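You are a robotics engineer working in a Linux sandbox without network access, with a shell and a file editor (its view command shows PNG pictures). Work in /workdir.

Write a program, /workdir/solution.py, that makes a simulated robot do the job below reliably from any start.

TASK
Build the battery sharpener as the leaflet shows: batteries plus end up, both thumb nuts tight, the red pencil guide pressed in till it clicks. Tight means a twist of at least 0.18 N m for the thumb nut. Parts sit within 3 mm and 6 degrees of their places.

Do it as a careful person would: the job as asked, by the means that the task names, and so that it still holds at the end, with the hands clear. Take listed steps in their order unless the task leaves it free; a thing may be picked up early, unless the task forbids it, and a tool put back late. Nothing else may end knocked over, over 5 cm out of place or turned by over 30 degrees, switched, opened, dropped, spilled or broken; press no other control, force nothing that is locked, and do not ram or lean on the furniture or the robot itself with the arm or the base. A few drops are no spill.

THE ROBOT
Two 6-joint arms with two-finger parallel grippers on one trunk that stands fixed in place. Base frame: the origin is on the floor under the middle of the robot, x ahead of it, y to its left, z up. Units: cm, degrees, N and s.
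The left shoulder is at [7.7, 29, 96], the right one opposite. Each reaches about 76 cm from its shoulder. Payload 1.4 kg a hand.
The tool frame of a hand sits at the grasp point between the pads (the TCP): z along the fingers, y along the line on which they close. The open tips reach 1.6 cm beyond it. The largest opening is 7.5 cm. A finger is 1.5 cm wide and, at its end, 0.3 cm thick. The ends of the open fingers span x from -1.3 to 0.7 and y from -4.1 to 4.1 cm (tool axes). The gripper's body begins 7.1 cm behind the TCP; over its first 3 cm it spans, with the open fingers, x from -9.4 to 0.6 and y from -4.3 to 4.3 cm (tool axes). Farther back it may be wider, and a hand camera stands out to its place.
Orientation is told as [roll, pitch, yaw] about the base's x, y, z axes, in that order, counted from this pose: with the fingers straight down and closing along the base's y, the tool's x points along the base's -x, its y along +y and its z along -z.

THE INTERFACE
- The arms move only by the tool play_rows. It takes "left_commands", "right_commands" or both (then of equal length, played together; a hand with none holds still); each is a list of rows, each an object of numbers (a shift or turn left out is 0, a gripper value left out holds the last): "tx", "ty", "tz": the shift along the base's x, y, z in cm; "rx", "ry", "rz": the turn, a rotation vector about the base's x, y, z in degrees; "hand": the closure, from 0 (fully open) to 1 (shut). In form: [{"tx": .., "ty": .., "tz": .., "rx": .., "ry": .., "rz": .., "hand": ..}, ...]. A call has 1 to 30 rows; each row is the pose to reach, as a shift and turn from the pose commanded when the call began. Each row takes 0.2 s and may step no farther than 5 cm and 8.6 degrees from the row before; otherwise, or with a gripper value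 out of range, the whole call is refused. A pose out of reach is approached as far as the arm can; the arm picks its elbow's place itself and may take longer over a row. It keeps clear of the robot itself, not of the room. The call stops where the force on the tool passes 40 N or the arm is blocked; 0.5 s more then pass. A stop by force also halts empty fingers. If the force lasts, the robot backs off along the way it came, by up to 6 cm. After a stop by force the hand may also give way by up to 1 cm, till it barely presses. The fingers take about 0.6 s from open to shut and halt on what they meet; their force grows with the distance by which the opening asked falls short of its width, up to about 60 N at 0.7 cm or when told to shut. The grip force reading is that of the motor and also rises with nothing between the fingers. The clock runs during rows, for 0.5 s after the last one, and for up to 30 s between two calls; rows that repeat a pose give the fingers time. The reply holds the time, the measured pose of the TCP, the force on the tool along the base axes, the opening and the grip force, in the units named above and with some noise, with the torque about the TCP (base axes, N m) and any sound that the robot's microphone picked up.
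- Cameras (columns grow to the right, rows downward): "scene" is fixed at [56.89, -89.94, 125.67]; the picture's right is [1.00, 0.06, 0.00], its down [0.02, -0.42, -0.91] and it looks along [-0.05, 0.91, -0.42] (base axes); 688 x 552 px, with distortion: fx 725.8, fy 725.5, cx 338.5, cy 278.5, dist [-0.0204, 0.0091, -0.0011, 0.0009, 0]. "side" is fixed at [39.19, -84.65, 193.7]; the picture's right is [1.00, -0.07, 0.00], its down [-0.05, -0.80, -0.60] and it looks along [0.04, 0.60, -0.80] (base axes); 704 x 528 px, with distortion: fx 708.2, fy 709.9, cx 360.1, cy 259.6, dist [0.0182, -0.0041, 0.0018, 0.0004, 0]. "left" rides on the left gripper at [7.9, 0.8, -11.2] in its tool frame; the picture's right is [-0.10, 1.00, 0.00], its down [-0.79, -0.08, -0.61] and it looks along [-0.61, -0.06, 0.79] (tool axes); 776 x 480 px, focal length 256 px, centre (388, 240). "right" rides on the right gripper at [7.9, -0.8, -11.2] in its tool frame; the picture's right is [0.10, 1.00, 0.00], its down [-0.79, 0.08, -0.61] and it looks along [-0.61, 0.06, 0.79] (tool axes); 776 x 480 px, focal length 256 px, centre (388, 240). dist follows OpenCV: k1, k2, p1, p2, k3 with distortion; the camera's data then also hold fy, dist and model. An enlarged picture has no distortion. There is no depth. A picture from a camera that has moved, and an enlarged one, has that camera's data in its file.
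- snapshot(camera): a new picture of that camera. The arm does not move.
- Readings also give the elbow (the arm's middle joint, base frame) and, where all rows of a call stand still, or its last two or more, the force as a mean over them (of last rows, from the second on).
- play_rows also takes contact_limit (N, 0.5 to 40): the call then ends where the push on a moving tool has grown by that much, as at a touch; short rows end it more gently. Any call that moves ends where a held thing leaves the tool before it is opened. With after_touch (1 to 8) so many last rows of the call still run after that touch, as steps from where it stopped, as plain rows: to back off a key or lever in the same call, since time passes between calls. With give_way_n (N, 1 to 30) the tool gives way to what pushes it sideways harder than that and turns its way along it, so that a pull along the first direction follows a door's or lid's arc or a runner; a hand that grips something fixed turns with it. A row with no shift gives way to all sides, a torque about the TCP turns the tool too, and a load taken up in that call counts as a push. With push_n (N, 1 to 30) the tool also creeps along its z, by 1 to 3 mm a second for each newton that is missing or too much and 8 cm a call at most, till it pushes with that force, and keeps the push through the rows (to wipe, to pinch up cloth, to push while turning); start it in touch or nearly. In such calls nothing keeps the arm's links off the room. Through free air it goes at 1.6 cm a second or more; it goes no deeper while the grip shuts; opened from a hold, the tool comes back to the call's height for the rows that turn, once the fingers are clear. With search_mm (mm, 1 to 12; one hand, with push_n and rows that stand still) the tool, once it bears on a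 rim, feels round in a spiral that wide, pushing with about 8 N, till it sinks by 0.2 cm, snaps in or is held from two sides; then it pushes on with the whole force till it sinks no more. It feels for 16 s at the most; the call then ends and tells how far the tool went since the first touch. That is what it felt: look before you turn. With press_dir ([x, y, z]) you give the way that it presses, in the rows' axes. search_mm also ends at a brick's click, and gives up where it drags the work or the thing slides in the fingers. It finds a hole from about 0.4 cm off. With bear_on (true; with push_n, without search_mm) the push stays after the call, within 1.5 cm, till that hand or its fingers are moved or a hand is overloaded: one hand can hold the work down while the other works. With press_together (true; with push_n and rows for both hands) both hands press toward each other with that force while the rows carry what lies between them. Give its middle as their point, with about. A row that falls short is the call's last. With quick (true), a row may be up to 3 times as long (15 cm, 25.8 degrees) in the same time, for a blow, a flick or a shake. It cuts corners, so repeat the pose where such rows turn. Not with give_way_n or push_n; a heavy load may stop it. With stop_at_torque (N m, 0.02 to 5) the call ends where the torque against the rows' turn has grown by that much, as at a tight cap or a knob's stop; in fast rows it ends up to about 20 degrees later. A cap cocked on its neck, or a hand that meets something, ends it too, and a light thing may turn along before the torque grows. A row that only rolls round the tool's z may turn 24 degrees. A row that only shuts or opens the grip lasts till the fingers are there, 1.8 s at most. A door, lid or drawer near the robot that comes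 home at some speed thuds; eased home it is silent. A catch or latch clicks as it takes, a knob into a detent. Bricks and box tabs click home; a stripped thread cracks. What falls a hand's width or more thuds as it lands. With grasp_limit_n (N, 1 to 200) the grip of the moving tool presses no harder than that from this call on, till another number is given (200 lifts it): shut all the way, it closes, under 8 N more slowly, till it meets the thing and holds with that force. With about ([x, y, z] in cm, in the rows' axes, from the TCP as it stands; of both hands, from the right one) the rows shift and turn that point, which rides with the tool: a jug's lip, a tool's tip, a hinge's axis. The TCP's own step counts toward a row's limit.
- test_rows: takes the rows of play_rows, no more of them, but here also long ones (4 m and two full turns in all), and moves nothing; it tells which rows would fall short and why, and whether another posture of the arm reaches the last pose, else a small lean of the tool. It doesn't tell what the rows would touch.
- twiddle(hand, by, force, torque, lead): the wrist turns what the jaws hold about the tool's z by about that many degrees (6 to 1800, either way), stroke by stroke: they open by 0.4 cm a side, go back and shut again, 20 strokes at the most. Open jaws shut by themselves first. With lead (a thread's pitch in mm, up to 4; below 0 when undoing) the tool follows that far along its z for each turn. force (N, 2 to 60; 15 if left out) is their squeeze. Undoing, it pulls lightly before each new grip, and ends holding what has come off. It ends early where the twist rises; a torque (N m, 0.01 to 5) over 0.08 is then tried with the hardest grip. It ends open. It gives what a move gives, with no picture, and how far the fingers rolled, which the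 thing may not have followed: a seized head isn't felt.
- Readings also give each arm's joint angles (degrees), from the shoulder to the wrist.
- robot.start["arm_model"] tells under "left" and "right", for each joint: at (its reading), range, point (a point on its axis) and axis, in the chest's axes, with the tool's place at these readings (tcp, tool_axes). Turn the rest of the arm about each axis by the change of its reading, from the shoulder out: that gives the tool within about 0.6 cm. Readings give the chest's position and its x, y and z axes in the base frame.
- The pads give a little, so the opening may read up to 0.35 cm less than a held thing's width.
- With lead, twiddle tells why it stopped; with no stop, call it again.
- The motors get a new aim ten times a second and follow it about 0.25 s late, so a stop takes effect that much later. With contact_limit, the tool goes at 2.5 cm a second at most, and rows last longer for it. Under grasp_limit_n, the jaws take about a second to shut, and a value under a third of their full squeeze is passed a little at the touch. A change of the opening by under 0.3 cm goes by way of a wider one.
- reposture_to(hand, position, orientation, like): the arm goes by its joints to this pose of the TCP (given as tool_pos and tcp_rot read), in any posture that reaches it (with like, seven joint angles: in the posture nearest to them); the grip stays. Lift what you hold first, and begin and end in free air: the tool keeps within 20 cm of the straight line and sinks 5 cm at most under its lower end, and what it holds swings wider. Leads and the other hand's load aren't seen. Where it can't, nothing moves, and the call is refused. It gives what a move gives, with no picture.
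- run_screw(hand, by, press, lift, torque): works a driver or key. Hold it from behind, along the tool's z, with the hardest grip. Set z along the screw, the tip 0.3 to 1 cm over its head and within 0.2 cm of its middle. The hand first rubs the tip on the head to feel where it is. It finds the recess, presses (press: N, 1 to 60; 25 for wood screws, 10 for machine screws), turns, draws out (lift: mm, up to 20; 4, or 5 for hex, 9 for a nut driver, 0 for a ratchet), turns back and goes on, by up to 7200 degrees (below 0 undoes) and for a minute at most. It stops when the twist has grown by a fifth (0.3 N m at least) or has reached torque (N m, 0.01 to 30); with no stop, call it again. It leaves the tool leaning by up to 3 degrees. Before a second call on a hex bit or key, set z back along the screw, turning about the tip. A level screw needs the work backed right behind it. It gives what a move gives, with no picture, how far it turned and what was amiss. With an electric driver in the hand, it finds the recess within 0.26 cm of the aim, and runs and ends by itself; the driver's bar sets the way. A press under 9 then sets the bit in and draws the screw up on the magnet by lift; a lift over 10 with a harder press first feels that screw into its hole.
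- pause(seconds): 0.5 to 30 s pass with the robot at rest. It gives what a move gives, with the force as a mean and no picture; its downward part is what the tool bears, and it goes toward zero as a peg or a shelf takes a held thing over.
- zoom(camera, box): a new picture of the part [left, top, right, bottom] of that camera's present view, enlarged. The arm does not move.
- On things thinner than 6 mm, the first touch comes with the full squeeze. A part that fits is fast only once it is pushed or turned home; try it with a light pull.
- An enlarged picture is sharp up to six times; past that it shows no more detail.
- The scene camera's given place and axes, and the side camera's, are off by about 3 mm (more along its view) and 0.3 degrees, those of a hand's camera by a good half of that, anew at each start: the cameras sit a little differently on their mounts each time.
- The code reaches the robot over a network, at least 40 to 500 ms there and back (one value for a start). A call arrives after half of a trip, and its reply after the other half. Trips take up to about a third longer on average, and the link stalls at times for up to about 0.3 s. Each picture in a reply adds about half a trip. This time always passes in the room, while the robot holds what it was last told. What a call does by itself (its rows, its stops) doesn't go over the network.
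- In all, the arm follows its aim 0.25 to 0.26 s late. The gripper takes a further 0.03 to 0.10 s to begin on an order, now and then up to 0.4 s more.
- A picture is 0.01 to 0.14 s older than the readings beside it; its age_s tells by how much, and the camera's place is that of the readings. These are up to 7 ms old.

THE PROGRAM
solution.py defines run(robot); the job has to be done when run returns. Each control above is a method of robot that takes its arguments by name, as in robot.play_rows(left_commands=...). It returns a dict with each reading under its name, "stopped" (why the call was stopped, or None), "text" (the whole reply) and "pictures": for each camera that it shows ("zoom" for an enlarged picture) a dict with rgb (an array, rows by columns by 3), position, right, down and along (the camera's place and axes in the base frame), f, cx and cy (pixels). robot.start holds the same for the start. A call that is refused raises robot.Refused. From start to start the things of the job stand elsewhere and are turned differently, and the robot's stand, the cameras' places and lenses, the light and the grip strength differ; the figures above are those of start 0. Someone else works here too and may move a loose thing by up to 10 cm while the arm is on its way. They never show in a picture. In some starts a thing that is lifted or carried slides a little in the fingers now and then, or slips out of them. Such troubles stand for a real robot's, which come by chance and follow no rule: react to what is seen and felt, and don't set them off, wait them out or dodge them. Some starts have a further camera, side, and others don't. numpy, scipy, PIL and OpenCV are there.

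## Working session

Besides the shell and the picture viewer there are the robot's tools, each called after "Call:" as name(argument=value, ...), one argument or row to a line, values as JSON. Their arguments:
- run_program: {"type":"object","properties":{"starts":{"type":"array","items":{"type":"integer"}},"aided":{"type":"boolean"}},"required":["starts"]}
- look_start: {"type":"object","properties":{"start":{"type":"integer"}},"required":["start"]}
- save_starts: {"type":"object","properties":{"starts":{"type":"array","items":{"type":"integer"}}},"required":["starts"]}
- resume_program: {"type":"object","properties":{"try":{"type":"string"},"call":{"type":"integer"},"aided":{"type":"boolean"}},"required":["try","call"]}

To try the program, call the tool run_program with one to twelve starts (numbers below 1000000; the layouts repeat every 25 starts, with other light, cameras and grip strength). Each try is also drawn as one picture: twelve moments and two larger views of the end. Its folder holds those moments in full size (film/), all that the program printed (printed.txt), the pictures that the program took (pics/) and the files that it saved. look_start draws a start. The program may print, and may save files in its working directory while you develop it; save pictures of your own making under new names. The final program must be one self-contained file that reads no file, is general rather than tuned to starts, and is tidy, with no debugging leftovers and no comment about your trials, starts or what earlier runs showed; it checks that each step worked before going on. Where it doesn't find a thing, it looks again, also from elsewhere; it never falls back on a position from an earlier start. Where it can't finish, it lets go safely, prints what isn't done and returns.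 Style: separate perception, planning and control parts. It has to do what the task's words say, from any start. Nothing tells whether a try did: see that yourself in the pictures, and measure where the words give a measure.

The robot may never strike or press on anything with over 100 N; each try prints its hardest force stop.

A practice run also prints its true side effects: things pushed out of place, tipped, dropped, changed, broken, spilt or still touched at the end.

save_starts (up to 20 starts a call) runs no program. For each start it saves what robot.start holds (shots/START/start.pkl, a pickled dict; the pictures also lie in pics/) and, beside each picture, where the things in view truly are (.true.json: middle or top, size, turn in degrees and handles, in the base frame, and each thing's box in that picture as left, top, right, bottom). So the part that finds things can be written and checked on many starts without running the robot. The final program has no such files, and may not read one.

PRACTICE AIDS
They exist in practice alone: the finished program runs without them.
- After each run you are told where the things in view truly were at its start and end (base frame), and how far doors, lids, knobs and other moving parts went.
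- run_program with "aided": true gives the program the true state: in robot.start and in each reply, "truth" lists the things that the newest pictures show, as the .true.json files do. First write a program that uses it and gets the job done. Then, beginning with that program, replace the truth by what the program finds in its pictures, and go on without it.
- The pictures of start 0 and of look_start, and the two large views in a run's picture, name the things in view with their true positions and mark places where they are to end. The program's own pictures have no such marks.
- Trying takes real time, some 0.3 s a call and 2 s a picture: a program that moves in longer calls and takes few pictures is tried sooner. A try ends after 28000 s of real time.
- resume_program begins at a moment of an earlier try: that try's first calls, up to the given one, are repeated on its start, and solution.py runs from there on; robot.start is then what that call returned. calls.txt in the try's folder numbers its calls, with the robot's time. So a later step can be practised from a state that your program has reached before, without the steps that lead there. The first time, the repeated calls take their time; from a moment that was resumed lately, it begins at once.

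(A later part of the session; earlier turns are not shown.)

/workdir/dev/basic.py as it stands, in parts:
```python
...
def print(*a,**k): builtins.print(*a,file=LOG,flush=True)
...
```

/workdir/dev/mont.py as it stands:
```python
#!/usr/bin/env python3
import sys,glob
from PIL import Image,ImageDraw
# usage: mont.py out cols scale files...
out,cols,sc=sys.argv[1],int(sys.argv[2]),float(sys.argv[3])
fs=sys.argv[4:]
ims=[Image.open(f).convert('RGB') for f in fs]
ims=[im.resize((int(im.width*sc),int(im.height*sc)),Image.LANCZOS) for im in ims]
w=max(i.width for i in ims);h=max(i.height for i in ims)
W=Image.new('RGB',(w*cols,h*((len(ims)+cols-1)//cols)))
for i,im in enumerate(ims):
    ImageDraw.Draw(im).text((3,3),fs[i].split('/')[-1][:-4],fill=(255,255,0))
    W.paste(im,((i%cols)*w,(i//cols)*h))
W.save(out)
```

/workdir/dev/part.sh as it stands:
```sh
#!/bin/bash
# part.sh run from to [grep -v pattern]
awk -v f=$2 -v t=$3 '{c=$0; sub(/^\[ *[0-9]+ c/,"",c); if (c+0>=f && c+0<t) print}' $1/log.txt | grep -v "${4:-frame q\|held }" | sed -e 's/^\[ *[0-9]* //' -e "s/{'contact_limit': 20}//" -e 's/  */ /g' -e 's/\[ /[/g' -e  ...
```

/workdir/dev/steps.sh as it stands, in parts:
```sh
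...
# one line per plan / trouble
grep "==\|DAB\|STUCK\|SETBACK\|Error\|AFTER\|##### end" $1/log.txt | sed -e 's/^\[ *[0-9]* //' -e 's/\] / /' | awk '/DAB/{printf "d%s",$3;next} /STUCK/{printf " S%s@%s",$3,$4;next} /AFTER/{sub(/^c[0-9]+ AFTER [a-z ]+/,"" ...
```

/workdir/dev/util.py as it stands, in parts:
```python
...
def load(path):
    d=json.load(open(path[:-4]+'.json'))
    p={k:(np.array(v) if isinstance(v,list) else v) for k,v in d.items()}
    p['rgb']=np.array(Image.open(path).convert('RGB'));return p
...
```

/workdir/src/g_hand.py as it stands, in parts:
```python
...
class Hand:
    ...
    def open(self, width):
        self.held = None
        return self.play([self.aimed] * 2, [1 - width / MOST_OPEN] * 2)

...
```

```bash
cd /workdir; dev/part.sh runs/018_start9 60 400 "frame q\|held \|mate q" 200 | awk 'NR%1==0' | grep -v "^c[0-9]*\] \. . 2 to" | tail -150 | cut -c1-190 | sed -n '1,200p' | grep -n "strokes\|centre\|TIGHT\|PRESS\|guide\|==\|OFF" | cut -c1-200 | head -90
```

```text
2:c198] centre 0.78 [0.1 -0.05 0.02] 89
6:c204] centre 0.77 [-0.03 0.04 -0.01] 90
10:c210] centre 0.76 [0. -0.02 -0.06] 91
14:c216] centre 0.79 [-0.01 0.04 -0.1] 92
18:c222] centre 0.76 [0.03 -0.02 -0.02] 93
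22:c228] centre 0.78 [-0. 0.03 -0.02] 94
26:c234] centre 0.76 [0.01 -0. -0.12] 95
30:c240] centre 0.79 [-0. -0.01 0.05] 96
34:c246] centre 0.77 [0.02 -0.01 -0.06] 97
38:c252] centre 0.81 [-0.03 0.02 -0.05] 98
42:c258] centre 0.78 [0.06 -0.02 -0.03] 99
46:c264] centre 0.77 [-0.03 0.02 -0.08] 100
50:c269] TIGHT lag 0.08 Tz 0.03 yaw 107.44 [('hood', -99.0, [42.8, -4.6, 81.0]), (' nut', 111.0, [45.8, -7.5, 85.7])]
52:c271] TIGHT lag 0.04 Tz 0.06 yaw 104.41 [('hood', -99.0, [42.8, -4.6, 81.0]), (' nut', 108.0, [45.8, -7.5, 85.7])]
54:c273] TIGHT lag 0.25 Tz 0.01 yaw 101.62 [('hood', -99.0, [42.8, -4.6, 81.0]), (' nut', 105.0, [45.8, -7.5, 85.7])]
56:c275] TIGHT lag -0.03 Tz 0.04 yaw 98.34 [('hood', -99.0, [42.8, -4.6, 81.0]), (' nut', 102.0, [45.9, -7.5, 85.7])]
58:c277] TIGHT lag 0.08 Tz 0.04 yaw 95.47 [('hood', -99.0, [42.8, -4.6, 81.0]), (' nut', 100.0, [45.9, -7.5, 85.7])]
60:c279] TIGHT lag 0.31 Tz 0.00 yaw 92.70 [('hood', -99.0, [42.8, -4.6, 81.0]), (' nut', 97.0, [45.8, -7.5, 85.7])]
62:c281] TIGHT lag 0.14 Tz 0.05 yaw 89.52 [('hood', -99.0, [42.8, -4.6, 81.0]), (' nut', 94.0, [45.8, -7.5, 85.7])]
64:c283] TIGHT lag 0.37 Tz 0.04 yaw 86.75 [('hood', -99.0, [42.8, -4.6, 81.0]), (' nut', 91.0, [45.8, -7.5, 85.7])]
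66:c285] TIGHT lag 0.13 Tz 0.04 yaw 83.52 [('hood', -99.0, [42.8, -4.6, 81.0]), (' nut', 88.0, [45.9, -7.5, 85.7])]
68:c287] TIGHT lag -0.04 Tz 0.05 yaw 80.35 [('hood', -99.0, [42.8, -4.6, 81.0]), (' nut', 85.0, [45.9, -7.5, 85.7])]
70:c289] TIGHT lag 0.15 Tz 0.06 yaw 77.53 [('hood', -99.0, [42.8, -4.6, 81.0]), (' nut', 82.0, [45.9, -7.5, 85.7])]
72:c291] TIGHT lag 0.50 Tz 0.03 yaw 74.88 [('hood', -99.0, [42.8, -4.6, 81.0]), (' nut', 80.0, [45.8, -7.5, 85.7])]
74:c293] TIGHT lag 0.47 Tz 0.04 yaw 71.84 [('hood', -99.0, [42.8, -4.6, 81.0]), (' nut', 77.0, [45.8, -7.5, 85.7])]
76:c295] TIGHT lag -0.04 Tz 0.01 yaw 68.35 [('hood', -99.0, [42.8, -4.6, 81.0]), (' nut', 73.0, [45.8, -7.5, 85.7])]
78:c297] TIGHT lag 0.34 Tz 0.03 yaw 65.72 [('hood', -99.0, [42.8, -4.6, 81.0]), (' nut', 71.0, [45.8, -7.5, 85.7])]
80:c299] TIGHT lag 0.44 Tz 0.01 yaw 62.82 [('hood', -99.0, [42.8, -4.6, 81.0]), (' nut', 68.0, [45.8, -7.5, 85.7])]
84:c302] == thumb nut direct right 1.59 [-11. 7.] [40. 7.] 0.55
94:c318] OFF [0.1 -0.02 2.01] lean 0.36 yaw 55.50
96:c321] OFF [-0.03 0.04 1.7] lean 0.39 yaw 55.45
98:c324] OFF [-0.06 -0.04 0.6] lean 0.34 yaw 56.01
99:c324] strokes 7 116 -44
103:c330] centre 0.78 [-0.07 0.09 0.64] 113
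105:c332] centre 0.79 [0. 0.01 0.01] 114
110:c338] centre 0.82 [-0.03 0.02 -0.01] 115
114:c344] centre 0.79 [-0.03 -0.01 -0.06] 116
118:c350] centre 0.79 [-0.01 0.01 -0.04] 117
122:c356] centre 0.78 [-0.02 0.02 -0.02] 118
126:c362] centre 0.80 [-0.03 0.03 -0.09] 119
130:c368] centre 0.78 [-0.04 -0.02 -0.02] 120
134:c374] centre 0.80 [0. 0.06 -0.05] 121
138:c380] centre 0.81 [-0.04 -0.02 -0.05] 122
142:c386] centre 0.81 [0.01 0.03 -0.02] 123
146:c392] centre 0.79 [-0.01 -0.02 -0.06] 124
150:c398] centre 0.78 [-0.05 0.07 -0.04] 125
```

```bash
cd /workdir; grep -il "click\|sound" runs/018_start*/* 2>/dev/null; grep -i "click\|sound\|hear" runs/018_start*/calls.txt | head; ls runs/018_start9; grep -h "PRESS" runs/018_start*/log.txt | cut -c1-260
```

```text
calls.txt
film
film.png
log.txt
ov
pics
printed.txt
solution.py
[1038 c328] PRESS '' ['stopped', 'text', 'time', 'chest position', 'chest axes', 'truth', 'pictures']
[1043 c330] PRESS '' ['stopped', 'text', 'time', 'chest position', 'chest axes', 'truth', 'pictures']
[1048 c332] PRESS '\nheard: snap' ['stopped', 'text', 'time', 'chest position', 'chest axes', 'heard', 'truth', 'pictures']
[1054 c334] PRESS '' ['stopped', 'text', 'time', 'chest position', 'chest axes', 'truth', 'pictures']
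[1059 c336] PRESS ', 1.0]]' ['stopped', 'text', 'time', 'chest position', 'chest axes', 'truth', 'pictures']
[1064 c338] PRESS ', 1.0]]' ['stopped', 'text', 'time', 'chest position', 'chest axes', 'truth', 'pictures']
[1070 c340] PRESS ', 1.0]]' ['stopped', 'text', 'time', 'chest position', 'chest axes', 'truth', 'pictures']
[1075 c342] PRESS ', 1.0]]' ['stopped', 'text', 'time', 'chest position', 'chest axes', 'truth', 'pictures']
[1081 c344] PRESS ', 1.0]]' ['stopped', 'text', 'time', 'chest position', 'chest axes', 'truth', 'pictures']
[1631 c476] PRESS ' snap' ['stopped', 'text', 'time', 'chest position', 'chest axes', 'heard', 'truth', 'pictures']
[1638 c478] PRESS '' ['stopped', 'text', 'time', 'chest position', 'chest axes', 'truth', 'pictures']
[1645 c480] PRESS '' ['stopped', 'text', 'time', 'chest position', 'chest axes', 'truth', 'pictures']
[1653 c482] PRESS '' ['stopped', 'text', 'time', 'chest position', 'chest axes', 'truth', 'pictures']
[1660 c484] PRESS ', 1.0]]' ['stopped', 'text', 'time', 'chest position', 'chest axes', 'truth', 'pictures']
[1666 c486] PRESS ', 1.0]]' ['stopped', 'text', 'time', 'chest position', 'chest axes', 'truth', 'pictures']
[1674 c488] PRESS ', 1.0]]' ['stopped', 'text', 'time', 'chest position', 'chest axes', 'truth', 'pictures']
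[1682 c490] PRESS ', 1.0]]' ['stopped', 'text', 'time', 'chest position', 'chest axes', 'truth', 'pictures']
[1688 c492] PRESS '\nstops so far: 1, the hardest at 43 N\nstopped in row 3 (left hand): the force on the tool passed its limit at 43 N (the readings are from after the stop); the commanded pose is now the measured one' ['stopped', 'text', 'time', 'chest posit
```

```bash
cd /workdir; dev/part.sh runs/018_start9 455 481 "frame q\|held \|mate q" 190; echo; dev/part.sh runs/018_start3 316 337 "frame q\|held \|mate q" 190; echo;  dev/part.sh runs/018_start9 318 346 "frame q\|held \|mate q" 190
```

```text
c455] . l 30 to [43.21 -0.06 92.3] err [0.13 0.26 -0.04] 0.4deg F [2. -1. 2.] T [0.09 0.02 0.] w 2.66 
c456] . l 2 to [43.21 -0.06 90.8] err [0.01 0.32 -0.07] 0.4deg F [8. -8. 2.] T [0.07 0.03 -0.01] w 2.66 
c457] . l 11 to [43.2 -0.38 90.27] err [-0.06 0.22 -0.12] 0.5deg F [-1. 2. -1.] T [0. 0.01 -0.02] w 2.66 
c459] OFF [0.04 -0.03 1.61] lean 0.32 yaw 50.94
c460] . l 11 to [43.25 -0.34 90.] err [0.19 0.26 0.05] 0.3deg F [-5. 2. -1.] T [0.03 -0.03 0.] w 2.66 
c462] OFF [0.11 0.14 1.52] lean 0.40 yaw 50.85
c463] . l 11 to [43.17 -0.26 89.87] err [0.06 0.24 -0.11] 0.3deg F [2. -1. 1.] T [0.04 0. 0.] w 2.66 
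c465] OFF [-0.02 -0.05 1.19] lean 0.24 yaw 51.14
c466] . l 16 to [43.17 -0.26 89.03] err [-0.02 0.17 -0.07] 0.3deg F [-2. 2. -1.] T [0. -0.03 -0.02] w 2.66 
c468] OFF [0. -0.04 0.42] lean 0.20 yaw 51.08
c469] . l 2 to [43.17 -0.26 89.03] err [-0. 0.2 -0.07] 0.3deg F [0. 0. 0.] T [-0.01 -0.03 0.03] w 3.78 
c470] . l 4 to [43.17 -0.26 92.03] err [0.05 0.21 -0.16] 0.3deg F [-4. 4. -2.] T [0. -0.03 0.01] w 3.78 
c471] . l 2 to [43.17 -0.26 92.03] err [0.09 0.22 -0.13] 0.3deg F [-1. 1. -1.] T [-0.03 -0.03 -0.01] w 0.00 
c472] centre 0.79 [0.01 0.09 0.22] 142
c473] . l 5 to [42.91 -0.09 90.56] err [0.03 0.29 -0.12] 0.4deg F [5. -2. 0.] T [0.01 0.05 -0.01] w 0.00 
c474] centre 0.79 [-0.01 -0.03 0.03] 143
c475] . l 3 to [42.93 -0.23 89.89] err [0.02 0.37 -0.17] 0.4deg F [4. -3. 1.] T [0.03 0. -0.03] w 0.00 
c476] . l 5 to [42.93 -0.23 89.39] err [-0.08 0.32 0.] 0.4deg F [4. -2. 3.] T [0.02 0.07 -0.01] w 0.00 
c476] PRESS ' snap' ['stopped', 'text', 'time', 'chest position', 'chest axes', 'heard', 'truth', 'pictures']
c477] guide 0.82 [43.28 -0.2 85.78] 144
c478] . l 5 to [42.93 -0.23 88.89] err [-0.1 0.33 0.41] 0.4deg F [4. -3. 10.] T [-0.01 0.02 -0.03] w 0.00 
c478] PRESS '' ['stopped', 'text', 'time', 'chest position', 'chest axes', 'truth', 'pictures']
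c479] guide 0.80 [43.25 -0.21 85.69] 145
c480] . l 5 to [42.93 -0.23 88.39] err [-0.15 0.33 0.83] 0.5deg F [3. -1. 14.] T [0.01 0.03 -0.06] w 0.00 
c480] PRESS '' ['stopped', 'text', 'time', 'chest position', 'chest axes', 'truth', 'pictures']

c317] OFF [-0.08 -0.04 1.21] lean 0.30 yaw 74.83
c318] . l 16 to [39.5 -3.96 89.03] err [-0.07 0.15 -0.05] 0.3deg F [3. -4. 1.] T [0.04 0.02 -0.02] w 2.69 
c320] OFF [-0.08 -0.01 0.31] lean 0.15 yaw 74.81
c321] . l 2 to [39.5 -3.96 89.03] err [-0.12 0.1 -0.09] 0.3deg F [-1. 1. -1.] T [-0.01 -0.02 -0.01] w 3.80 
c322] . l 4 to [39.5 -3.96 92.03] err [-0.13 0.11 -0.09] 0.3deg F [-6. 6. -2.] T [-0.06 -0.06 -0.03] w 3.80 
c323] . l 2 to [39.5 -3.96 92.03] err [-0.11 0.09 0.01] 0.3deg F [-1. 1. -1.] T [0.02 -0.02 -0.01] w 0.00 
c324] centre 0.82 [-0.07 0.03 0.2] 93
c325] . l 5 to [39.38 -3.85 90.67] err [-0.1 0.17 -0.21] 0.5deg F [4. -4. 1.] T [-0.02 0.02 0.] w 0.00 
c326] centre 0.81 [-0.04 -0.07 0.01] 94
c327] . l 3 to [39.33 -3.99 90.21] err [-0.05 0.15 0.03] 0.6deg F [2. -1. 2.] T [-0.01 0.05 -0.02] w 0.00 
c328] . l 5 to [39.33 -3.99 89.71] err [-0.04 0.1 -0.05] 0.4deg F [2. -2. 1.] T [-0.05 0.07 -0.01] w 0.00 
c328] PRESS '' ['stopped', 'text', 'time', 'chest position', 'chest axes', 'truth', 'pictures']
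c329] guide 0.81 [39.43 -4.12 86.15] 95
c330] . l 5 to [39.33 -3.99 89.21] err [0.09 -0.04 0.09] 0.7deg F [1. -1. 2.] T [0.03 0.05 0.] w 0.00 
c330] PRESS '' ['stopped', 'text', 'time', 'chest position', 'chest axes', 'truth', 'pictures']
c331] guide 0.80 [39.44 -4.09 86.05] 96
c332] . l 5 to [39.33 -3.99 88.71] err [0.1 -0.07 0.41] 0.7deg F [1. -1. 7.] T [-0.03 -0.04 0.] w 0.00 
c332] PRESS '\nheard: snap' ['stopped', 'text', 'time', 'chest position', 'chest axes', 'heard', 'truth', 'pictures']
c333] guide 0.79 [39.43 -4.11 85.9] 97
c334] . l 5 to [39.33 -3.99 88.21] err [0.14 -0.03 0.62] 1.1deg F [0. 0. 8.] T [-0.04 -0.05 -0.04] w 0.00 
c334] PRESS '' ['stopped', 'text', 'time', 'chest position', 'chest axes', 'truth', 'pictures']
c335] guide 0.77 [39.47 -4.03 85.64] 98
c336] . l 5 to [39.33 -3.99 87.71] err [0.15 -0.01 1.02] 1.3deg F [2. -2. 15.] T [-0.06 -0.03 -0.03] w 0.00 
c336] PRESS ', 1.0]]' ['stopped', 'text', 'time', 'chest position', 'chest axes', 'truth', 'pictures']

c318] OFF [0.1 -0.02 2.01] lean 0.36 yaw 55.50
c319] . r 11 to [38.37 -6.46 88.64] err [0.18 0.08 0.02] 0.3deg F [-2. -1. -1.] T [-0.02 -0.02 -0.04] w 2.50 
c321] OFF [-0.03 0.04 1.7] lean 0.39 yaw 55.45
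c322] . r 21 to [38.37 -6.46 87.41] err [0.06 0.17 0.13] 0.3deg F [-1. -2. 1.] T [0.01 0.06 0.01] w 2.46 
c324] OFF [-0.06 -0.04 0.6] lean 0.34 yaw 56.01
c324] strokes 7 116 -44
c325] . r 11 to [38.33 -6.13 87.41] err [0.12 0.08 0.12] 0.2deg F [1. -0. 4.] T [0.12 0. 0.05] w 2.45 {'stop_at_torque': 0.3} 
c326] . r 2 to [38.33 -6.13 87.41] err [0.12 -0.03 0.04] 0.1deg F [-1. -1. 1.] T [-0.02 0.01 0.] w 3.55 
c327] . r 4 to [38.33 -6.13 89.91] err [0.05 0.03 -0.3] 0.1deg F [0. 0. -1.] T [0.01 -0.05 0.] w 3.55 
c328] . r 2 to [38.33 -6.13 89.91] err [0.07 0.03 -0.28] 0.1deg F [-1. -1. -2.] T [0.02 -0.02 0.01] w 4.37 
c329] . r 27 to [38.73 -6.45 89.59] err [0.18 0.07 -0.] 0.2deg F [-0. -0. 2.] T [-0.04 0.01 -0.01] w 4.37 
c330] centre 0.78 [-0.07 0.09 0.64] 113
c331] . r 4 to [38.47 -6.49 88.64] err [0.09 0.02 -0.02] 0.4deg F [3. 2. 1.] T [0.03 0.06 0.02] w 4.37 
c332] centre 0.79 [0. 0.01 0.01] 114
c333] . r 4 to [38.57 -6.44 87.7] err [0.19 0.1 -0.04] 0.5deg F [-1. -1. 0.] T [0.01 0.01 0.01] w 4.37 
c334] . r 3 to [38.57 -6.44 87.7] err [0.1 0. -0.12] 0.5deg F [1. 1. -0.] T [0.09 -0.11 0.06] w 2.51 {'grasp_limit_n': 30} 
c335] . r 25 to [38.48 -5.9 87.66] err [0.08 -0.13 -0.13] 0.5deg F [-1. -1. 0.] T [0.06 -0.04 0.02] w 2.51 {'stop_at_torque': 0.25} 
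c336] . r 2 to [38.48 -5.9 87.66] err [0.1 -0.11 -0.14] 0.4deg F [2. 2. -0.] T [-0.09 0.02 0.08] w 4.37 
c337] . r 25 to [38.57 -6.44 87.66] err [0.12 -0.05 -0.12] 0.4deg F [3. 3. -0.] T [0. -0.03 -0.01] w 4.37 
c338] centre 0.82 [-0.03 0.02 -0.01] 115
c339] . r 2 to [38.49 -6.38 87.79] err [0.15 -0.03 -0.14] 0.5deg F [0. -0. -1.] T [0.03 0. -0.02] w 4.37 
c340] . r 3 to [38.49 -6.38 87.79] err [0.1 0.02 -0.05] 0.4deg F [1. 0. 0.] T [0.05 0.03 0.03] w 2.42 {'grasp_limit_n': 30} 
c341] . r 25 to [38.51 -5.9 87.75] err [0. -0.05 -0.06] 0.7deg F [-3. -2. 0.] T [0.23 -0.16 0.04] w 2.44 {'stop_at_torque': 0.25} 
c342] . r 2 to [38.51 -5.9 87.75] err [0.05 0.01 -0.05] 0.6deg F [1. 0. 0.] T [-0.06 -0.02 -0.02] w 4.46 
c343] . r 25 to [38.49 -6.38 87.75] err [0.16 0.03 -0.08] 0.3deg F [3. 2. -0.] T [0. 0. -0.04] w 4.46 
c344] centre 0.79 [-0.03 -0.01 -0.06] 116
c345] . r 2 to [38.44 -6.42 87.68] err [0.19 0.03 -0.08] 0.4deg F [2. 2. 2.] T [-0.03 -0.01 0.01] w 4.46 
```

```bash
cd /workdir; dev/part.sh runs/018_start9 396 440 "frame q\|held \|mate q" 190 | cut -c1-170 | head -50; tail -5 runs/018_start9/printed.txt
```

```text
c396] . r 2 to [38.4 -5.83 87.28] err [0.05 -0.02 -0.14] 0.5deg F [3. 3. 0.] T [0.01 0.07 0.08] w 4.40 
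c397] . r 25 to [38.27 -6.28 87.28] err [0.22 0.06 -0.14] 0.5deg F [1. 0. -1.] T [-0.01 -0.06 -0.03] w 4.40 
c398] centre 0.78 [-0.05 0.07 -0.04] 125
c399] . r 2 to [38.17 -6.32 87.33] err [0.22 0.06 -0.09] 0.5deg F [-2. -2. -1.] T [-0.04 -0.06 -0.01] w 4.40 
c400] . r 3 to [38.17 -6.32 87.33] err [0.21 0.11 -0.12] 0.3deg F [2. 2. 0.] T [-0.08 0.12 -0.04] w 2.48 {'grasp_limit_n': 30} 
c401] . r 25 to [38.35 -5.64 87.29] err [0.02 -0.25 -0.11] 0.9deg F [3. 1. 0.] T [-0.1 0.12 0.03] w 2.48 {'stop_at_torque': 0.25} 
c402] . r 2 to [38.35 -5.64 87.29] err [0.13 -0. -0.08] 0.5deg F [-1. -1. -0.] T [-0.03 0.03 0.] w 4.38 
c403] . r 25 to [38.17 -6.32 87.29] err [0.16 -0.03 -0.15] 0.3deg F [4. 3. -0.] T [-0.02 0.03 -0.06] w 4.38 
c404] centre 0.78 [0.03 -0.05 -0.04] 126
c405] . r 2 to [38.27 -6.28 87.31] err [0.17 -0. -0.09] 0.4deg F [-3. -4. -2.] T [0.04 -0.03 -0.03] w 4.38 
c406] . r 3 to [38.27 -6.28 87.31] err [0.14 0.03 -0.09] 0.3deg F [1. 0. 0.] T [0.01 0.01 -0.06] w 2.48 {'grasp_limit_n': 60} 
c407] . r 6 to [38.27 -6.28 86.11] err [0.12 -0.03 0.87] 0.3deg F [2. 1. 18.] T [-0.19 0.55 -0.04] w 2.47 
c408] . r 6 to [38.25 -6.27 86.11] err [0.14 -0.06 0.86] 0.4deg F [-3. -2. 16.] T [0.08 0.22 0.05] w 2.47 
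c409] TIGHT lag 0.02 Tz 0.05 yaw 113.34 [('hood', -100.0, [42.5, -4.5, 81.0]), (' nut', 67.0, [45.5, -7.5, 85.7]), (' nut', 150.0, [38.5, -6.2, 85.7])]
c410] . r 6 to [38.24 -6.27 86.11] err [0.14 -0.07 0.86] 0.5deg F [0. 1. 18.] T [-0.13 0.49 -0.01] w 2.47 
c411] TIGHT lag 0.05 Tz -0.01 yaw 110.38 [('hood', -100.0, [42.5, -4.5, 81.0]), (' nut', 67.0, [45.5, -7.5, 85.7]), (' nut', 147.0, [38.5, -6.2, 85.7])]
c412] . r 6 to [38.23 -6.26 86.11] err [0.16 -0.09 0.85] 0.6deg F [-2. -0. 17.] T [-0.1 0.39 0.01] w 2.47 
c413] TIGHT lag 0.03 Tz 0.01 yaw 107.37 [('hood', -100.0, [42.5, -4.5, 81.0]), (' nut', 67.0, [45.5, -7.5, 85.7]), (' nut', 144.0, [38.5, -6.2, 85.7])]
c414] . r 6 to [38.22 -6.26 86.11] err [0.18 -0.11 0.84] 0.7deg F [-4. -1. 16.] T [0.07 0.06 0.03] w 2.47 
c415] TIGHT lag -0.12 Tz 0.03 yaw 104.22 [('hood', -100.0, [42.5, -4.5, 81.0]), (' nut', 67.0, [45.5, -7.5, 85.7]), (' nut', 141.0, [38.5, -6.2, 85.7])]
c416] . r 6 to [38.21 -6.25 86.11] err [0.16 -0.1 0.87] 0.7deg F [0. 1. 16.] T [-0.16 0.48 -0.01] w 2.47 
c417] TIGHT lag 0.17 Tz -0.01 yaw 101.51 [('hood', -100.0, [42.5, -4.5, 81.0]), (' nut', 67.0, [45.5, -7.5, 85.7]), (' nut', 138.0, [38.5, -6.2, 85.7])]
c418] . r 6 to [38.2 -6.24 86.11] err [0.11 -0.08 0.84] 0.6deg F [0. -1. 17.] T [-0.01 0.41 0.01] w 2.47 
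c419] TIGHT lag 0.17 Tz 0.01 yaw 98.50 [('hood', -100.0, [42.5, -4.5, 81.0]), (' nut', 67.0, [45.5, -7.5, 85.7]), (' nut', 135.0, [38.5, -6.2, 85.7])]
c420] . r 6 to [38.19 -6.23 86.11] err [0.18 -0.16 0.83] 0.6deg F [-2. 0. 16.] T [-0.07 0.05 0.05] w 2.47 
c421] TIGHT lag 0.08 Tz 0.05 yaw 95.41 [('hood', -100.0, [42.5, -4.5, 81.0]), (' nut', 67.0, [45.5, -7.5, 85.7]), (' nut', 133.0, [38.5, -6.2, 85.7])]
c422] . r 6 to [38.18 -6.23 86.11] err [0.15 -0.14 0.82] 0.6deg F [-3. -2. 16.] T [0.1 0.21 0.01] w 2.47 
c423] TIGHT lag -0.20 Tz 0.01 yaw 92.13 [('hood', -100.0, [42.5, -4.5, 81.0]), (' nut', 67.0, [45.5, -7.5, 85.7]), (' nut', 129.0, [38.5, -6.2, 85.7])]
c424] . r 6 to [38.17 -6.22 86.11] err [0.12 -0.11 0.84] 0.7deg F [2. 2. 18.] T [-0.11 0.55 0.02] w 2.47 
c425] TIGHT lag 0.12 Tz 0.02 yaw 89.46 [('hood', -100.0, [42.5, -4.5, 81.1]), (' nut', 67.0, [45.5, -7.5, 85.7]), (' nut', 127.0, [38.5, -6.2, 85.7])]
c426] . r 6 to [38.16 -6.21 86.11] err [0.11 -0.08 0.82] 0.8deg F [-3. -3. 16.] T [0.09 0.22 0.03] w 2.47 
c427] TIGHT lag 0.06 Tz 0.03 yaw 86.40 [('hood', -100.0, [42.5, -4.5, 81.0]), (' nut', 67.0, [45.5, -7.5, 85.7]), (' nut', 124.0, [38.5, -6.2, 85.7])]
c428] . r 6 to [38.15 -6.2 86.11] err [0.11 -0.09 0.83] 0.8deg F [1. 0. 17.] T [-0.04 0.61 0.] w 2.47 
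c429] TIGHT lag 0.23 Tz 0.00 yaw 83.57 [('hood', -100.0, [42.5, -4.5, 81.1]), (' nut', 67.0, [45.5, -7.5, 85.7]), (' nut', 121.0, [38.5, -6.2, 85.7])]
c430] . r 6 to [38.14 -6.19 86.11] err [0.12 -0.11 0.82] 0.7deg F [-3. -2. 16.] T [-0.07 0.24 0.03] w 2.47 
c431] TIGHT lag 0.27 Tz 0.03 yaw 80.60 [('hood', -100.0, [42.5, -4.5, 81.0]), (' nut', 67.0, [45.5, -7.5, 85.7]), (' nut', 118.0, [38.5, -6.2, 85.7])]
c432] . r 6 to [38.14 -6.18 86.11] err [0.11 -0.12 0.81] 0.8deg F [-1. -0. 17.] T [-0.05 0.56 -0.03] w 2.47 
c433] TIGHT lag 0.34 Tz -0.03 yaw 77.68 [('hood', -100.0, [42.5, -4.5, 81.1]), (' nut', 67.0, [45.5, -7.5, 85.7]), (' nut', 115.0, [38.5, -6.2, 85.7])]
c434] . r 6 to [38.13 -6.16 86.11] err [0.09 -0.07 0.84] 0.6deg F [-1. -1. 15.] T [-0.15 0.54 0.04] w 2.47 
c435] TIGHT lag -0.04 Tz 0.04 yaw 74.29 [('hood', -100.0, [42.5, -4.5, 81.1]), (' nut', 67.0, [45.5, -7.5, 85.7]), (' nut', 112.0, [38.5, -6.2, 85.7])]
c436] . r 6 to [38.12 -6.15 86.11] err [0.11 -0.1 0.8] 0.8deg F [-2. -2. 16.] T [0. 0.36 0.03] w 2.47 
c437] TIGHT lag 0.27 Tz 0.03 yaw 71.61 [('hood', -100.0, [42.5, -4.5, 81.0]), (' nut', 67.0, [45.5, -7.5, 85.7]), (' nut', 110.0, [38.5, -6.2, 85.7])]
c438] . r 6 to [38.12 -6.14 86.11] err [0.15 -0.16 0.79] 0.6deg F [-4. -2. 16.] T [0. -0.09 0.01] w 2.47 
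c439] TIGHT lag 0.16 Tz 0.01 yaw 68.49 [('hood', -100.0, [42.5, -4.5, 81.0]), (' nut', 67.0, [45.5, -7.5, 85.7]), (' nut', 107.0, [38.5, -6.2, 85.7])]
```

```bash
cd /workdir; grep "stop_at_torque\|TIGHT\|strokes" runs/018_start3/log.txt | sed -e 's/^\[ *[0-9]* //' -e 's/  */ /g' -e "s/('hood', //" -e "s/(' nut', //g" | awk '{print}' | cut -c1-175 | awk '/TIGHT/{n++; if(n%2==0) next} {print}' | head -60; ls runs | grep "^010"; grep -h "TIGHT\|stop_at" runs/010_*/log.txt | sed -e 's/^\[ *[0-9]* //' -e 's/  */ /g' | cut -c1-200 | tail -12
```

```text
c97] strokes 7 107 -53
c98] . r 11 to [ 42.81 -11.11 88.01] err [ 0.14 0.05 -0.3 ] 0.3deg F [ 5. 3. -2.] T [-0.04 -0.08 0.06] w 2.45 {'stop_at_torque': 0.3} 
c108] . r 25 to [ 43.04 -10.74 87.63] err [ 0.03 -0.1 -0.14] 0.8deg F [5. 1. 1.] T [ 0.08 -0.01 0.06] w 2.46 {'stop_at_torque': 0.25} 
c114] . r 25 to [ 43.09 -10.62 87.61] err [ 0.01 -0.2 -0.12] 0.9deg F [5. 1. 2.] T [-0.08 0.08 0.02] w 2.51 {'stop_at_torque': 0.25} 
c120] . r 25 to [ 43.14 -10.6 87.65] err [-0.01 -0.2 -0.2 ] 0.9deg F [ 5. 0. -0.] T [0.1 0.08 0.05] w 2.45 {'stop_at_torque': 0.25} 
c126] . r 25 to [ 43.03 -10.64 87.64] err [ 0.06 -0.14 -0.15] 0.8deg F [-2. -3. 0.] T [ 0.21 -0.16 0.02] w 2.51 {'stop_at_torque': 0.25} 
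c132] . r 25 to [ 43.14 -10.55 87.61] err [ 0.02 -0.22 -0.11] 1.2deg F [-0. -2. 2.] T [ 0.16 -0.25 0.04] w 2.52 {'stop_at_torque': 0.25} 
c138] . r 25 to [ 43.06 -10.53 87.59] err [ 0.06 -0.25 -0.15] 1.3deg F [5. 2. 3.] T [-0.15 0.07 0.03] w 2.43 {'stop_at_torque': 0.25} 
c144] . r 25 to [ 43.16 -10.48 87.51] err [-0.02 -0.31 -0.21] 1.8deg F [-2. -4. -0.] T [ 0.2 -0.1 0.19] w 2.44 {'stop_at_torque': 0.25} 
c152] TIGHT lag 1.08 Tz 0.16 yaw 105.48 [-90.0, [39.6, -8.9, 81.3]), -128.0, [43.3, -11.4, 85.9])]
c156] TIGHT lag 1.40 Tz 0.18 yaw 99.82 [-90.0, [39.6, -8.9, 81.3]), -133.0, [43.3, -11.4, 85.9])]
c160] TIGHT lag 1.47 Tz 0.21 yaw 93.90 [-90.0, [39.6, -8.9, 81.3]), -139.0, [43.3, -11.4, 85.9])]
c164] TIGHT lag 1.48 Tz 0.16 yaw 87.93 [-90.0, [39.6, -8.9, 81.3]), -144.0, [43.3, -11.4, 85.9])]
c168] TIGHT lag 1.53 Tz 0.24 yaw 82.01 [-90.0, [39.6, -8.9, 81.3]), -149.0, [43.3, -11.4, 85.9])]
c172] TIGHT lag 1.09 Tz 0.12 yaw 75.56 [-90.0, [39.6, -8.9, 81.3]), -152.0, [43.3, -11.4, 85.9])]
c176] TIGHT lag 1.84 Tz 0.28 yaw 70.30 [-90.0, [39.6, -8.9, 81.3]), -154.0, [43.3, -11.4, 85.9])]
c180] TIGHT lag 1.85 Tz 0.29 yaw 64.31 [-90.0, [39.6, -8.9, 81.3]), -159.0, [43.3, -11.4, 85.9])]
c210] strokes 7 112 -48
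c211] . r 11 to [ 35.5 -11.03 87.96] err [ 0.18 0.14 -0.24] 0.6deg F [ 3. 2. -0.] T [-0.05 -0.02 0.03] w 2.45 {'stop_at_torque': 0.3} 
c221] . r 25 to [ 35.94 -10.54 87.8 ] err [-0.09 -0.22 -0.2 ] 0.9deg F [4. 2. 2.] T [-0.17 0.19 0.04] w 2.46 {'stop_at_torque': 0.25} 
c227] . r 25 to [ 36.03 -10.51 87.77] err [-0.14 -0.28 -0.2 ] 1.3deg F [2. 0. 1.] T [ 0.1 -0.06 0.06] w 2.45 {'stop_at_torque': 0.25} 
c233] . r 25 to [ 35.92 -10.57 87.74] err [-0.08 -0.2 -0.22] 1.2deg F [3. 1. 1.] T [-0.04 0.08 0.04] w 2.48 {'stop_at_torque': 0.25} 
c239] . r 25 to [ 35.87 -10.42 87.69] err [-0.28 -0.12 -0.23] 1.4deg F [-4. -3. 0.] T [ 0.16 -0.14 0.04] w 2.47 {'stop_at_torque': 0.25} 
c245] . r 25 to [ 35.56 -10.34 87.7 ] err [-0.03 -0.21 -0.18] 1.2deg F [3. 1. 0.] T [ 0.06 -0.07 0.08] w 2.49 {'stop_at_torque': 0.25} 
c251] . r 25 to [ 35.67 -10.39 87.63] err [-0.19 -0.08 -0.23] 1.5deg F [3. 0. 1.] T [ 0.15 -0.1 0.07] w 2.48 {'stop_at_torque': 0.25} 
c257] . r 25 to [ 35.59 -10.2 87.64] err [-0.27 -0.23 -0.21] 2.0deg F [-0. -0. 0.] T [ 0.17 -0.24 0.18] w 2.51 {'stop_at_torque': 0.25} 
c265] TIGHT lag 1.13 Tz 0.14 yaw 110.53 [-95.0, [39.0, -8.6, 81.3]), -166.0, [42.5, -11.3, 85.9]), -110.0, [35.3, -10.8, 85.9])]
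c269] TIGHT lag 1.17 Tz 0.18 yaw 104.57 [-95.0, [39.0, -8.6, 81.3]), -166.0, [42.5, -11.3, 85.9]), -116.0, [35.3, -10.8, 85.9])]
c273] TIGHT lag 1.56 Tz 0.18 yaw 98.98 [-95.0, [39.0, -8.6, 81.3]), -166.0, [42.5, -11.3, 85.9]), -121.0, [35.3, -10.8, 85.9])]
c277] TIGHT lag 1.46 Tz 0.21 yaw 92.86 [-95.0, [39.0, -8.6, 81.3]), -166.0, [42.5, -11.3, 85.9]), -127.0, [35.3, -10.8, 85.9])]
c281] TIGHT lag 1.71 Tz 0.27 yaw 87.12 [-95.0, [39.0, -8.6, 81.3]), -166.0, [42.5, -11.3, 85.9]), -133.0, [35.3, -10.8, 85.9])]
c285] TIGHT lag 1.68 Tz 0.27 yaw 81.10 [-95.0, [39.0, -8.6, 81.3]), -166.0, [42.5, -11.3, 85.9]), -139.0, [35.3, -10.8, 85.9])]
c289] TIGHT lag 1.78 Tz 0.24 yaw 75.20 [-95.0, [39.0, -8.6, 81.3]), -166.0, [42.5, -11.3, 85.9]), -145.0, [35.3, -10.8, 85.9])]
c293] TIGHT lag 2.14 Tz 0.31 yaw 69.56 [-95.0, [39.0, -8.6, 81.3]), -166.0, [42.5, -11.3, 85.9]), -150.0, [35.3, -10.8, 85.9])]
010_start0
010_start3
010_start9
c94] . r 11 to [ 43.38 -11.77 87.94] err [-0.01 0.04 -0.02] 0.5deg F [ 3. 2. -0.] T [-0.04 0. 0.04] w 2.45 {'stop_at_torque': 0.3} 
c97] . r 11 to [ 43.42 -11.66 87.92] err [ 0.04 0.07 -0.12] 0.4deg F [ 5. 2. -1.] T [-0.03 -0.04 0.06] w 2.45 {'stop_at_torque': 0.3} 
c105] . r 25 to [ 43.48 -11.32 87.54] err [ 0. -0.08 0.04] 0.7deg F [3. 1. 1.] T [ 0.04 -0.1 0.06] w 2.50 {'stop_at_torque': 0.3} 
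c111] . r 25 to [ 43.5 -11.31 87.58] err [-0.03 -0.02 0. ] 0.6deg F [5. 2. 1.] T [-0.01 0.09 0.07] w 2.47 {'stop_at_torque': 0.3} 
c117] . r 25 to [ 43.49 -11.38 87.6 ] err [-0.01 -0.06 0. ] 0.5deg F [6. 2. 0.] T [-0.17 0.25 0.04] w 2.45 {'stop_at_torque': 0.3} 
c123] . r 25 to [ 43.5 -11.3 87.43] err [-0. -0.12 -0.02] 0.4deg F [1. 0. 0.] T [-0.14 0.27 0.1 ] w 2.51 {'stop_at_torque': 0.3} 
c129] . r 25 to [ 43.42 -11.25 87.43] err [ 0.05 -0.11 -0.04] 0.5deg F [-2. -1. 0.] T [ 0.14 -0.16 0.07] w 2.46 {'stop_at_torque': 0.3} 
c135] . r 25 to [ 43.53 -11.34 87.43] err [-0.02 -0.04 0.05] 0.7deg F [-2. -1. 1.] T [ 0.12 -0.25 0.02] w 2.43 {'stop_at_torque': 0.3} 
c141] . r 25 to [ 43.42 -11.22 87.43] err [ 0.07 -0.16 -0.05] 1.7deg F [-5. -3. -0.] T [ 0.05 -0.17 0.2 ] w 2.43 {'stop_at_torque': 0.3} 
c147] . r 25 to [ 43.33 -11.12 87.3 ] err [ 0.24 -0.69 0.07] 133.3deg F [ 1. -0. -0.] T [-0.01 -0.02 -0.08] w 2.45 {'stop_at_torque': 0.3} stopped in row 5 (right hand): the torque grew by the amount 
c192] . r 11 to [ 36.19 -11.56 87.87] err [-0.11 -0.16 -0.04] 1.0deg F [-0. 2. -3.] T [-0.17 -0.13 0.04] w 2.46 {'stop_at_torque': 0.3} 
c195] . r 11 to [ 36.35 -11.53 87.85] err [-0.19 0.07 -0.08] 1.1deg F [ 4. 3. -1.] T [0.03 0.08 0.09] w 2.46 {'stop_at_torque': 0.3} 
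```

```bash
cd /workdir; ls shots/0/pics; python3 - <<'E'
import pickle
s=pickle.load(open('/workdir/shots/0/start.pkl','rb'))
print([k for k in s]);print({k:[x for x in v] for k,v in s['pictures'].items()})
E
python3 dev/mont.py /tmp/m.png 3 0.9 shots/{1,2,4,5,6,7}/pics/*scene.png
```

```text
000_left.json
000_left.png
000_left.true.json
000_right.json
000_right.png
000_right.true.json
000_scene.json
000_scene.png
000_scene.true.json
000_side.json
000_side.png
000_side.true.json
['stopped', 'text', 'time', 'left_tool_pos', 'left_tcp_rot', 'left_ft_force', 'left_torque', 'left_grip_width', 'left_grasp_force', 'left_joint angles', 'left_elbow', 'right_tool_pos', 'right_tcp_rot', 'right_ft_force', 'right_torque', 'right_grip_width', 'right_grasp_force', 'right_joint angles', 'right_elbow', 'chest position', 'chest axes', 'pictures', 'arm_model']
{'scene': ['position', 'right', 'down', 'along', 'f', 'cx', 'cy', 'fy', 'dist', 'model', 'age_s', 'rgb'], 'right': ['position', 'right', 'down', 'along', 'f', 'cx', 'cy', 'age_s', 'rgb'], 'left': ['position', 'right', 'down', 'along', 'f', 'cx', 'cy', 'age_s', 'rgb'], 'side': ['position', 'right', 'down', 'along', 'f', 'cx', 'cy', 'fy', 'dist', 'model', 'age_s', 'rgb']}
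```

View /tmp/m.png

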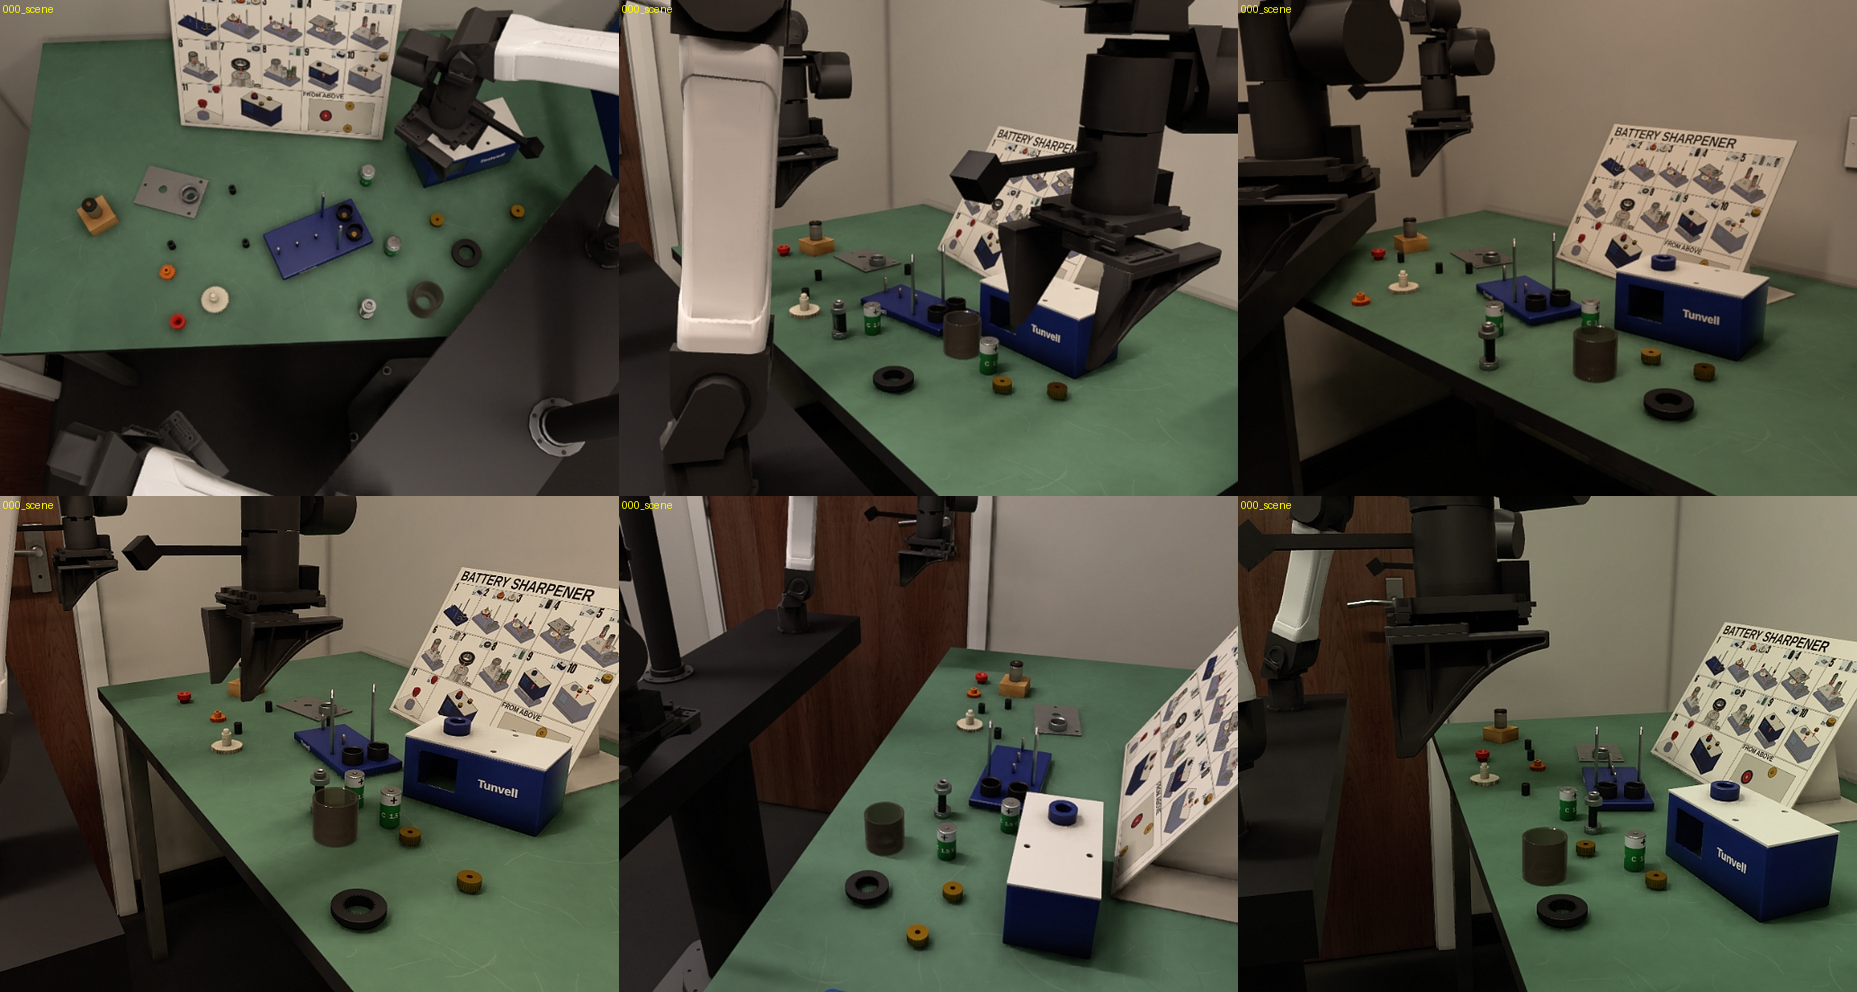

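```bash
cd /workdir; python3 dev/mont.py /tmp/m.png 3 0.85 shots/{1,2,4}/pics/*side.png shots/{1,2,4}/pics/*left.png shots/{1,2,4}/pics/*right.png; python3 - <<'E'
import pickle,numpy as np
np.set_printoptions(precision=0,suppress=True)
for k in range(13):
    s=pickle.load(open('/workdir/shots/%d/start.pkl'%k,'rb'));p=s['pictures']
    print(k,*[(c,np.array(p[c]['position']),round(p[c]['f'])) for c in('scene','side')],np.array(s['left_tool_pos']),np.array(s['right_tool_pos']),np.array(s['chest position']))
E
```

```text
0 ('scene', array([ 57., -90., 126.]), 726) ('side', array([ 39., -85., 194.]), 708) [30. 14. 99.] [ 26. -45. 101.] [ 0.  0. 96.]
1 ('scene', array([ 20.,  31., 179.]), 650) ('side', array([ 96.,   4., 167.]), 492) [28. 44. 96.] [ 34. -21.  96.] [ 0.  0. 96.]
2 ('scene', array([ -4., -72., 119.]), 726) ('side', array([ 50., -77., 146.]), 708) [33. 22. 96.] [ 28. -43.  99.] [ 0.  0. 96.]
3 ('scene', array([ -1., -86., 121.]), 672) ('side', array([  69., -114.,  158.]), 708) [27.  4. 96.] [ 31. -25.  96.] [ 0.  0. 96.]
4 ('scene', array([ 48., -96., 111.]), 726) ('side', array([  50., -103.,  175.]), 708) [31. 13. 96.] [ 27. -46.  96.] [ 0.  0. 96.]
5 ('scene', array([ 11., -79., 113.]), 700) ('side', array([ 90., -67., 140.]), 641) [28. 44. 96.] [ 33. -21.  96.] [-0. -0. 96.]
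6 ('scene', array([ 69., -91., 129.]), 702) ('side', array([ 19.,  47., 171.]), 679) [28. 44. 96.] [ 24. -49.  96.] [ 0. -0. 96.]
7 ('scene', array([ 22., -94., 111.]), 726) ('side', array([ 30., -65., 165.]), 691) [32. 10. 99.] [ 25. -48. 101.] [ 0. -0. 96.]
8 ('scene', array([ -7., -76., 106.]), 698) ('side', array([ 31.,  49., 170.]), 639) [28. 43. 96.] [ 32. -23.  96.] [-0.  0. 96.]
9 ('scene', array([ 19., -83., 110.]), 703) ('side', array([ 90., -58., 150.]), 659) [28. 44. 96.] [ 35. -18.  96.] [ 0. -0. 96.]
10 ('scene', array([  7., -98., 113.]), 659) ('side', array([ 69., -71., 163.]), 618) [31. 36. 96.] [ 30. -30.  96.] [ 0. -0. 96.]
11 ('scene', array([ 87., -75., 129.]), 674) ('side', array([ 31.,   8., 183.]), 649) [27. 45. 96.] [ 35. -19.  96.] [ 0.  0. 96.]
12 ('scene', array([  69., -101.,  122.]), 700) ('side', array([  2.,  38., 166.]), 640) [29. 42. 96.] [ 27. -58.  96.] [-0. -0. 96.]
```

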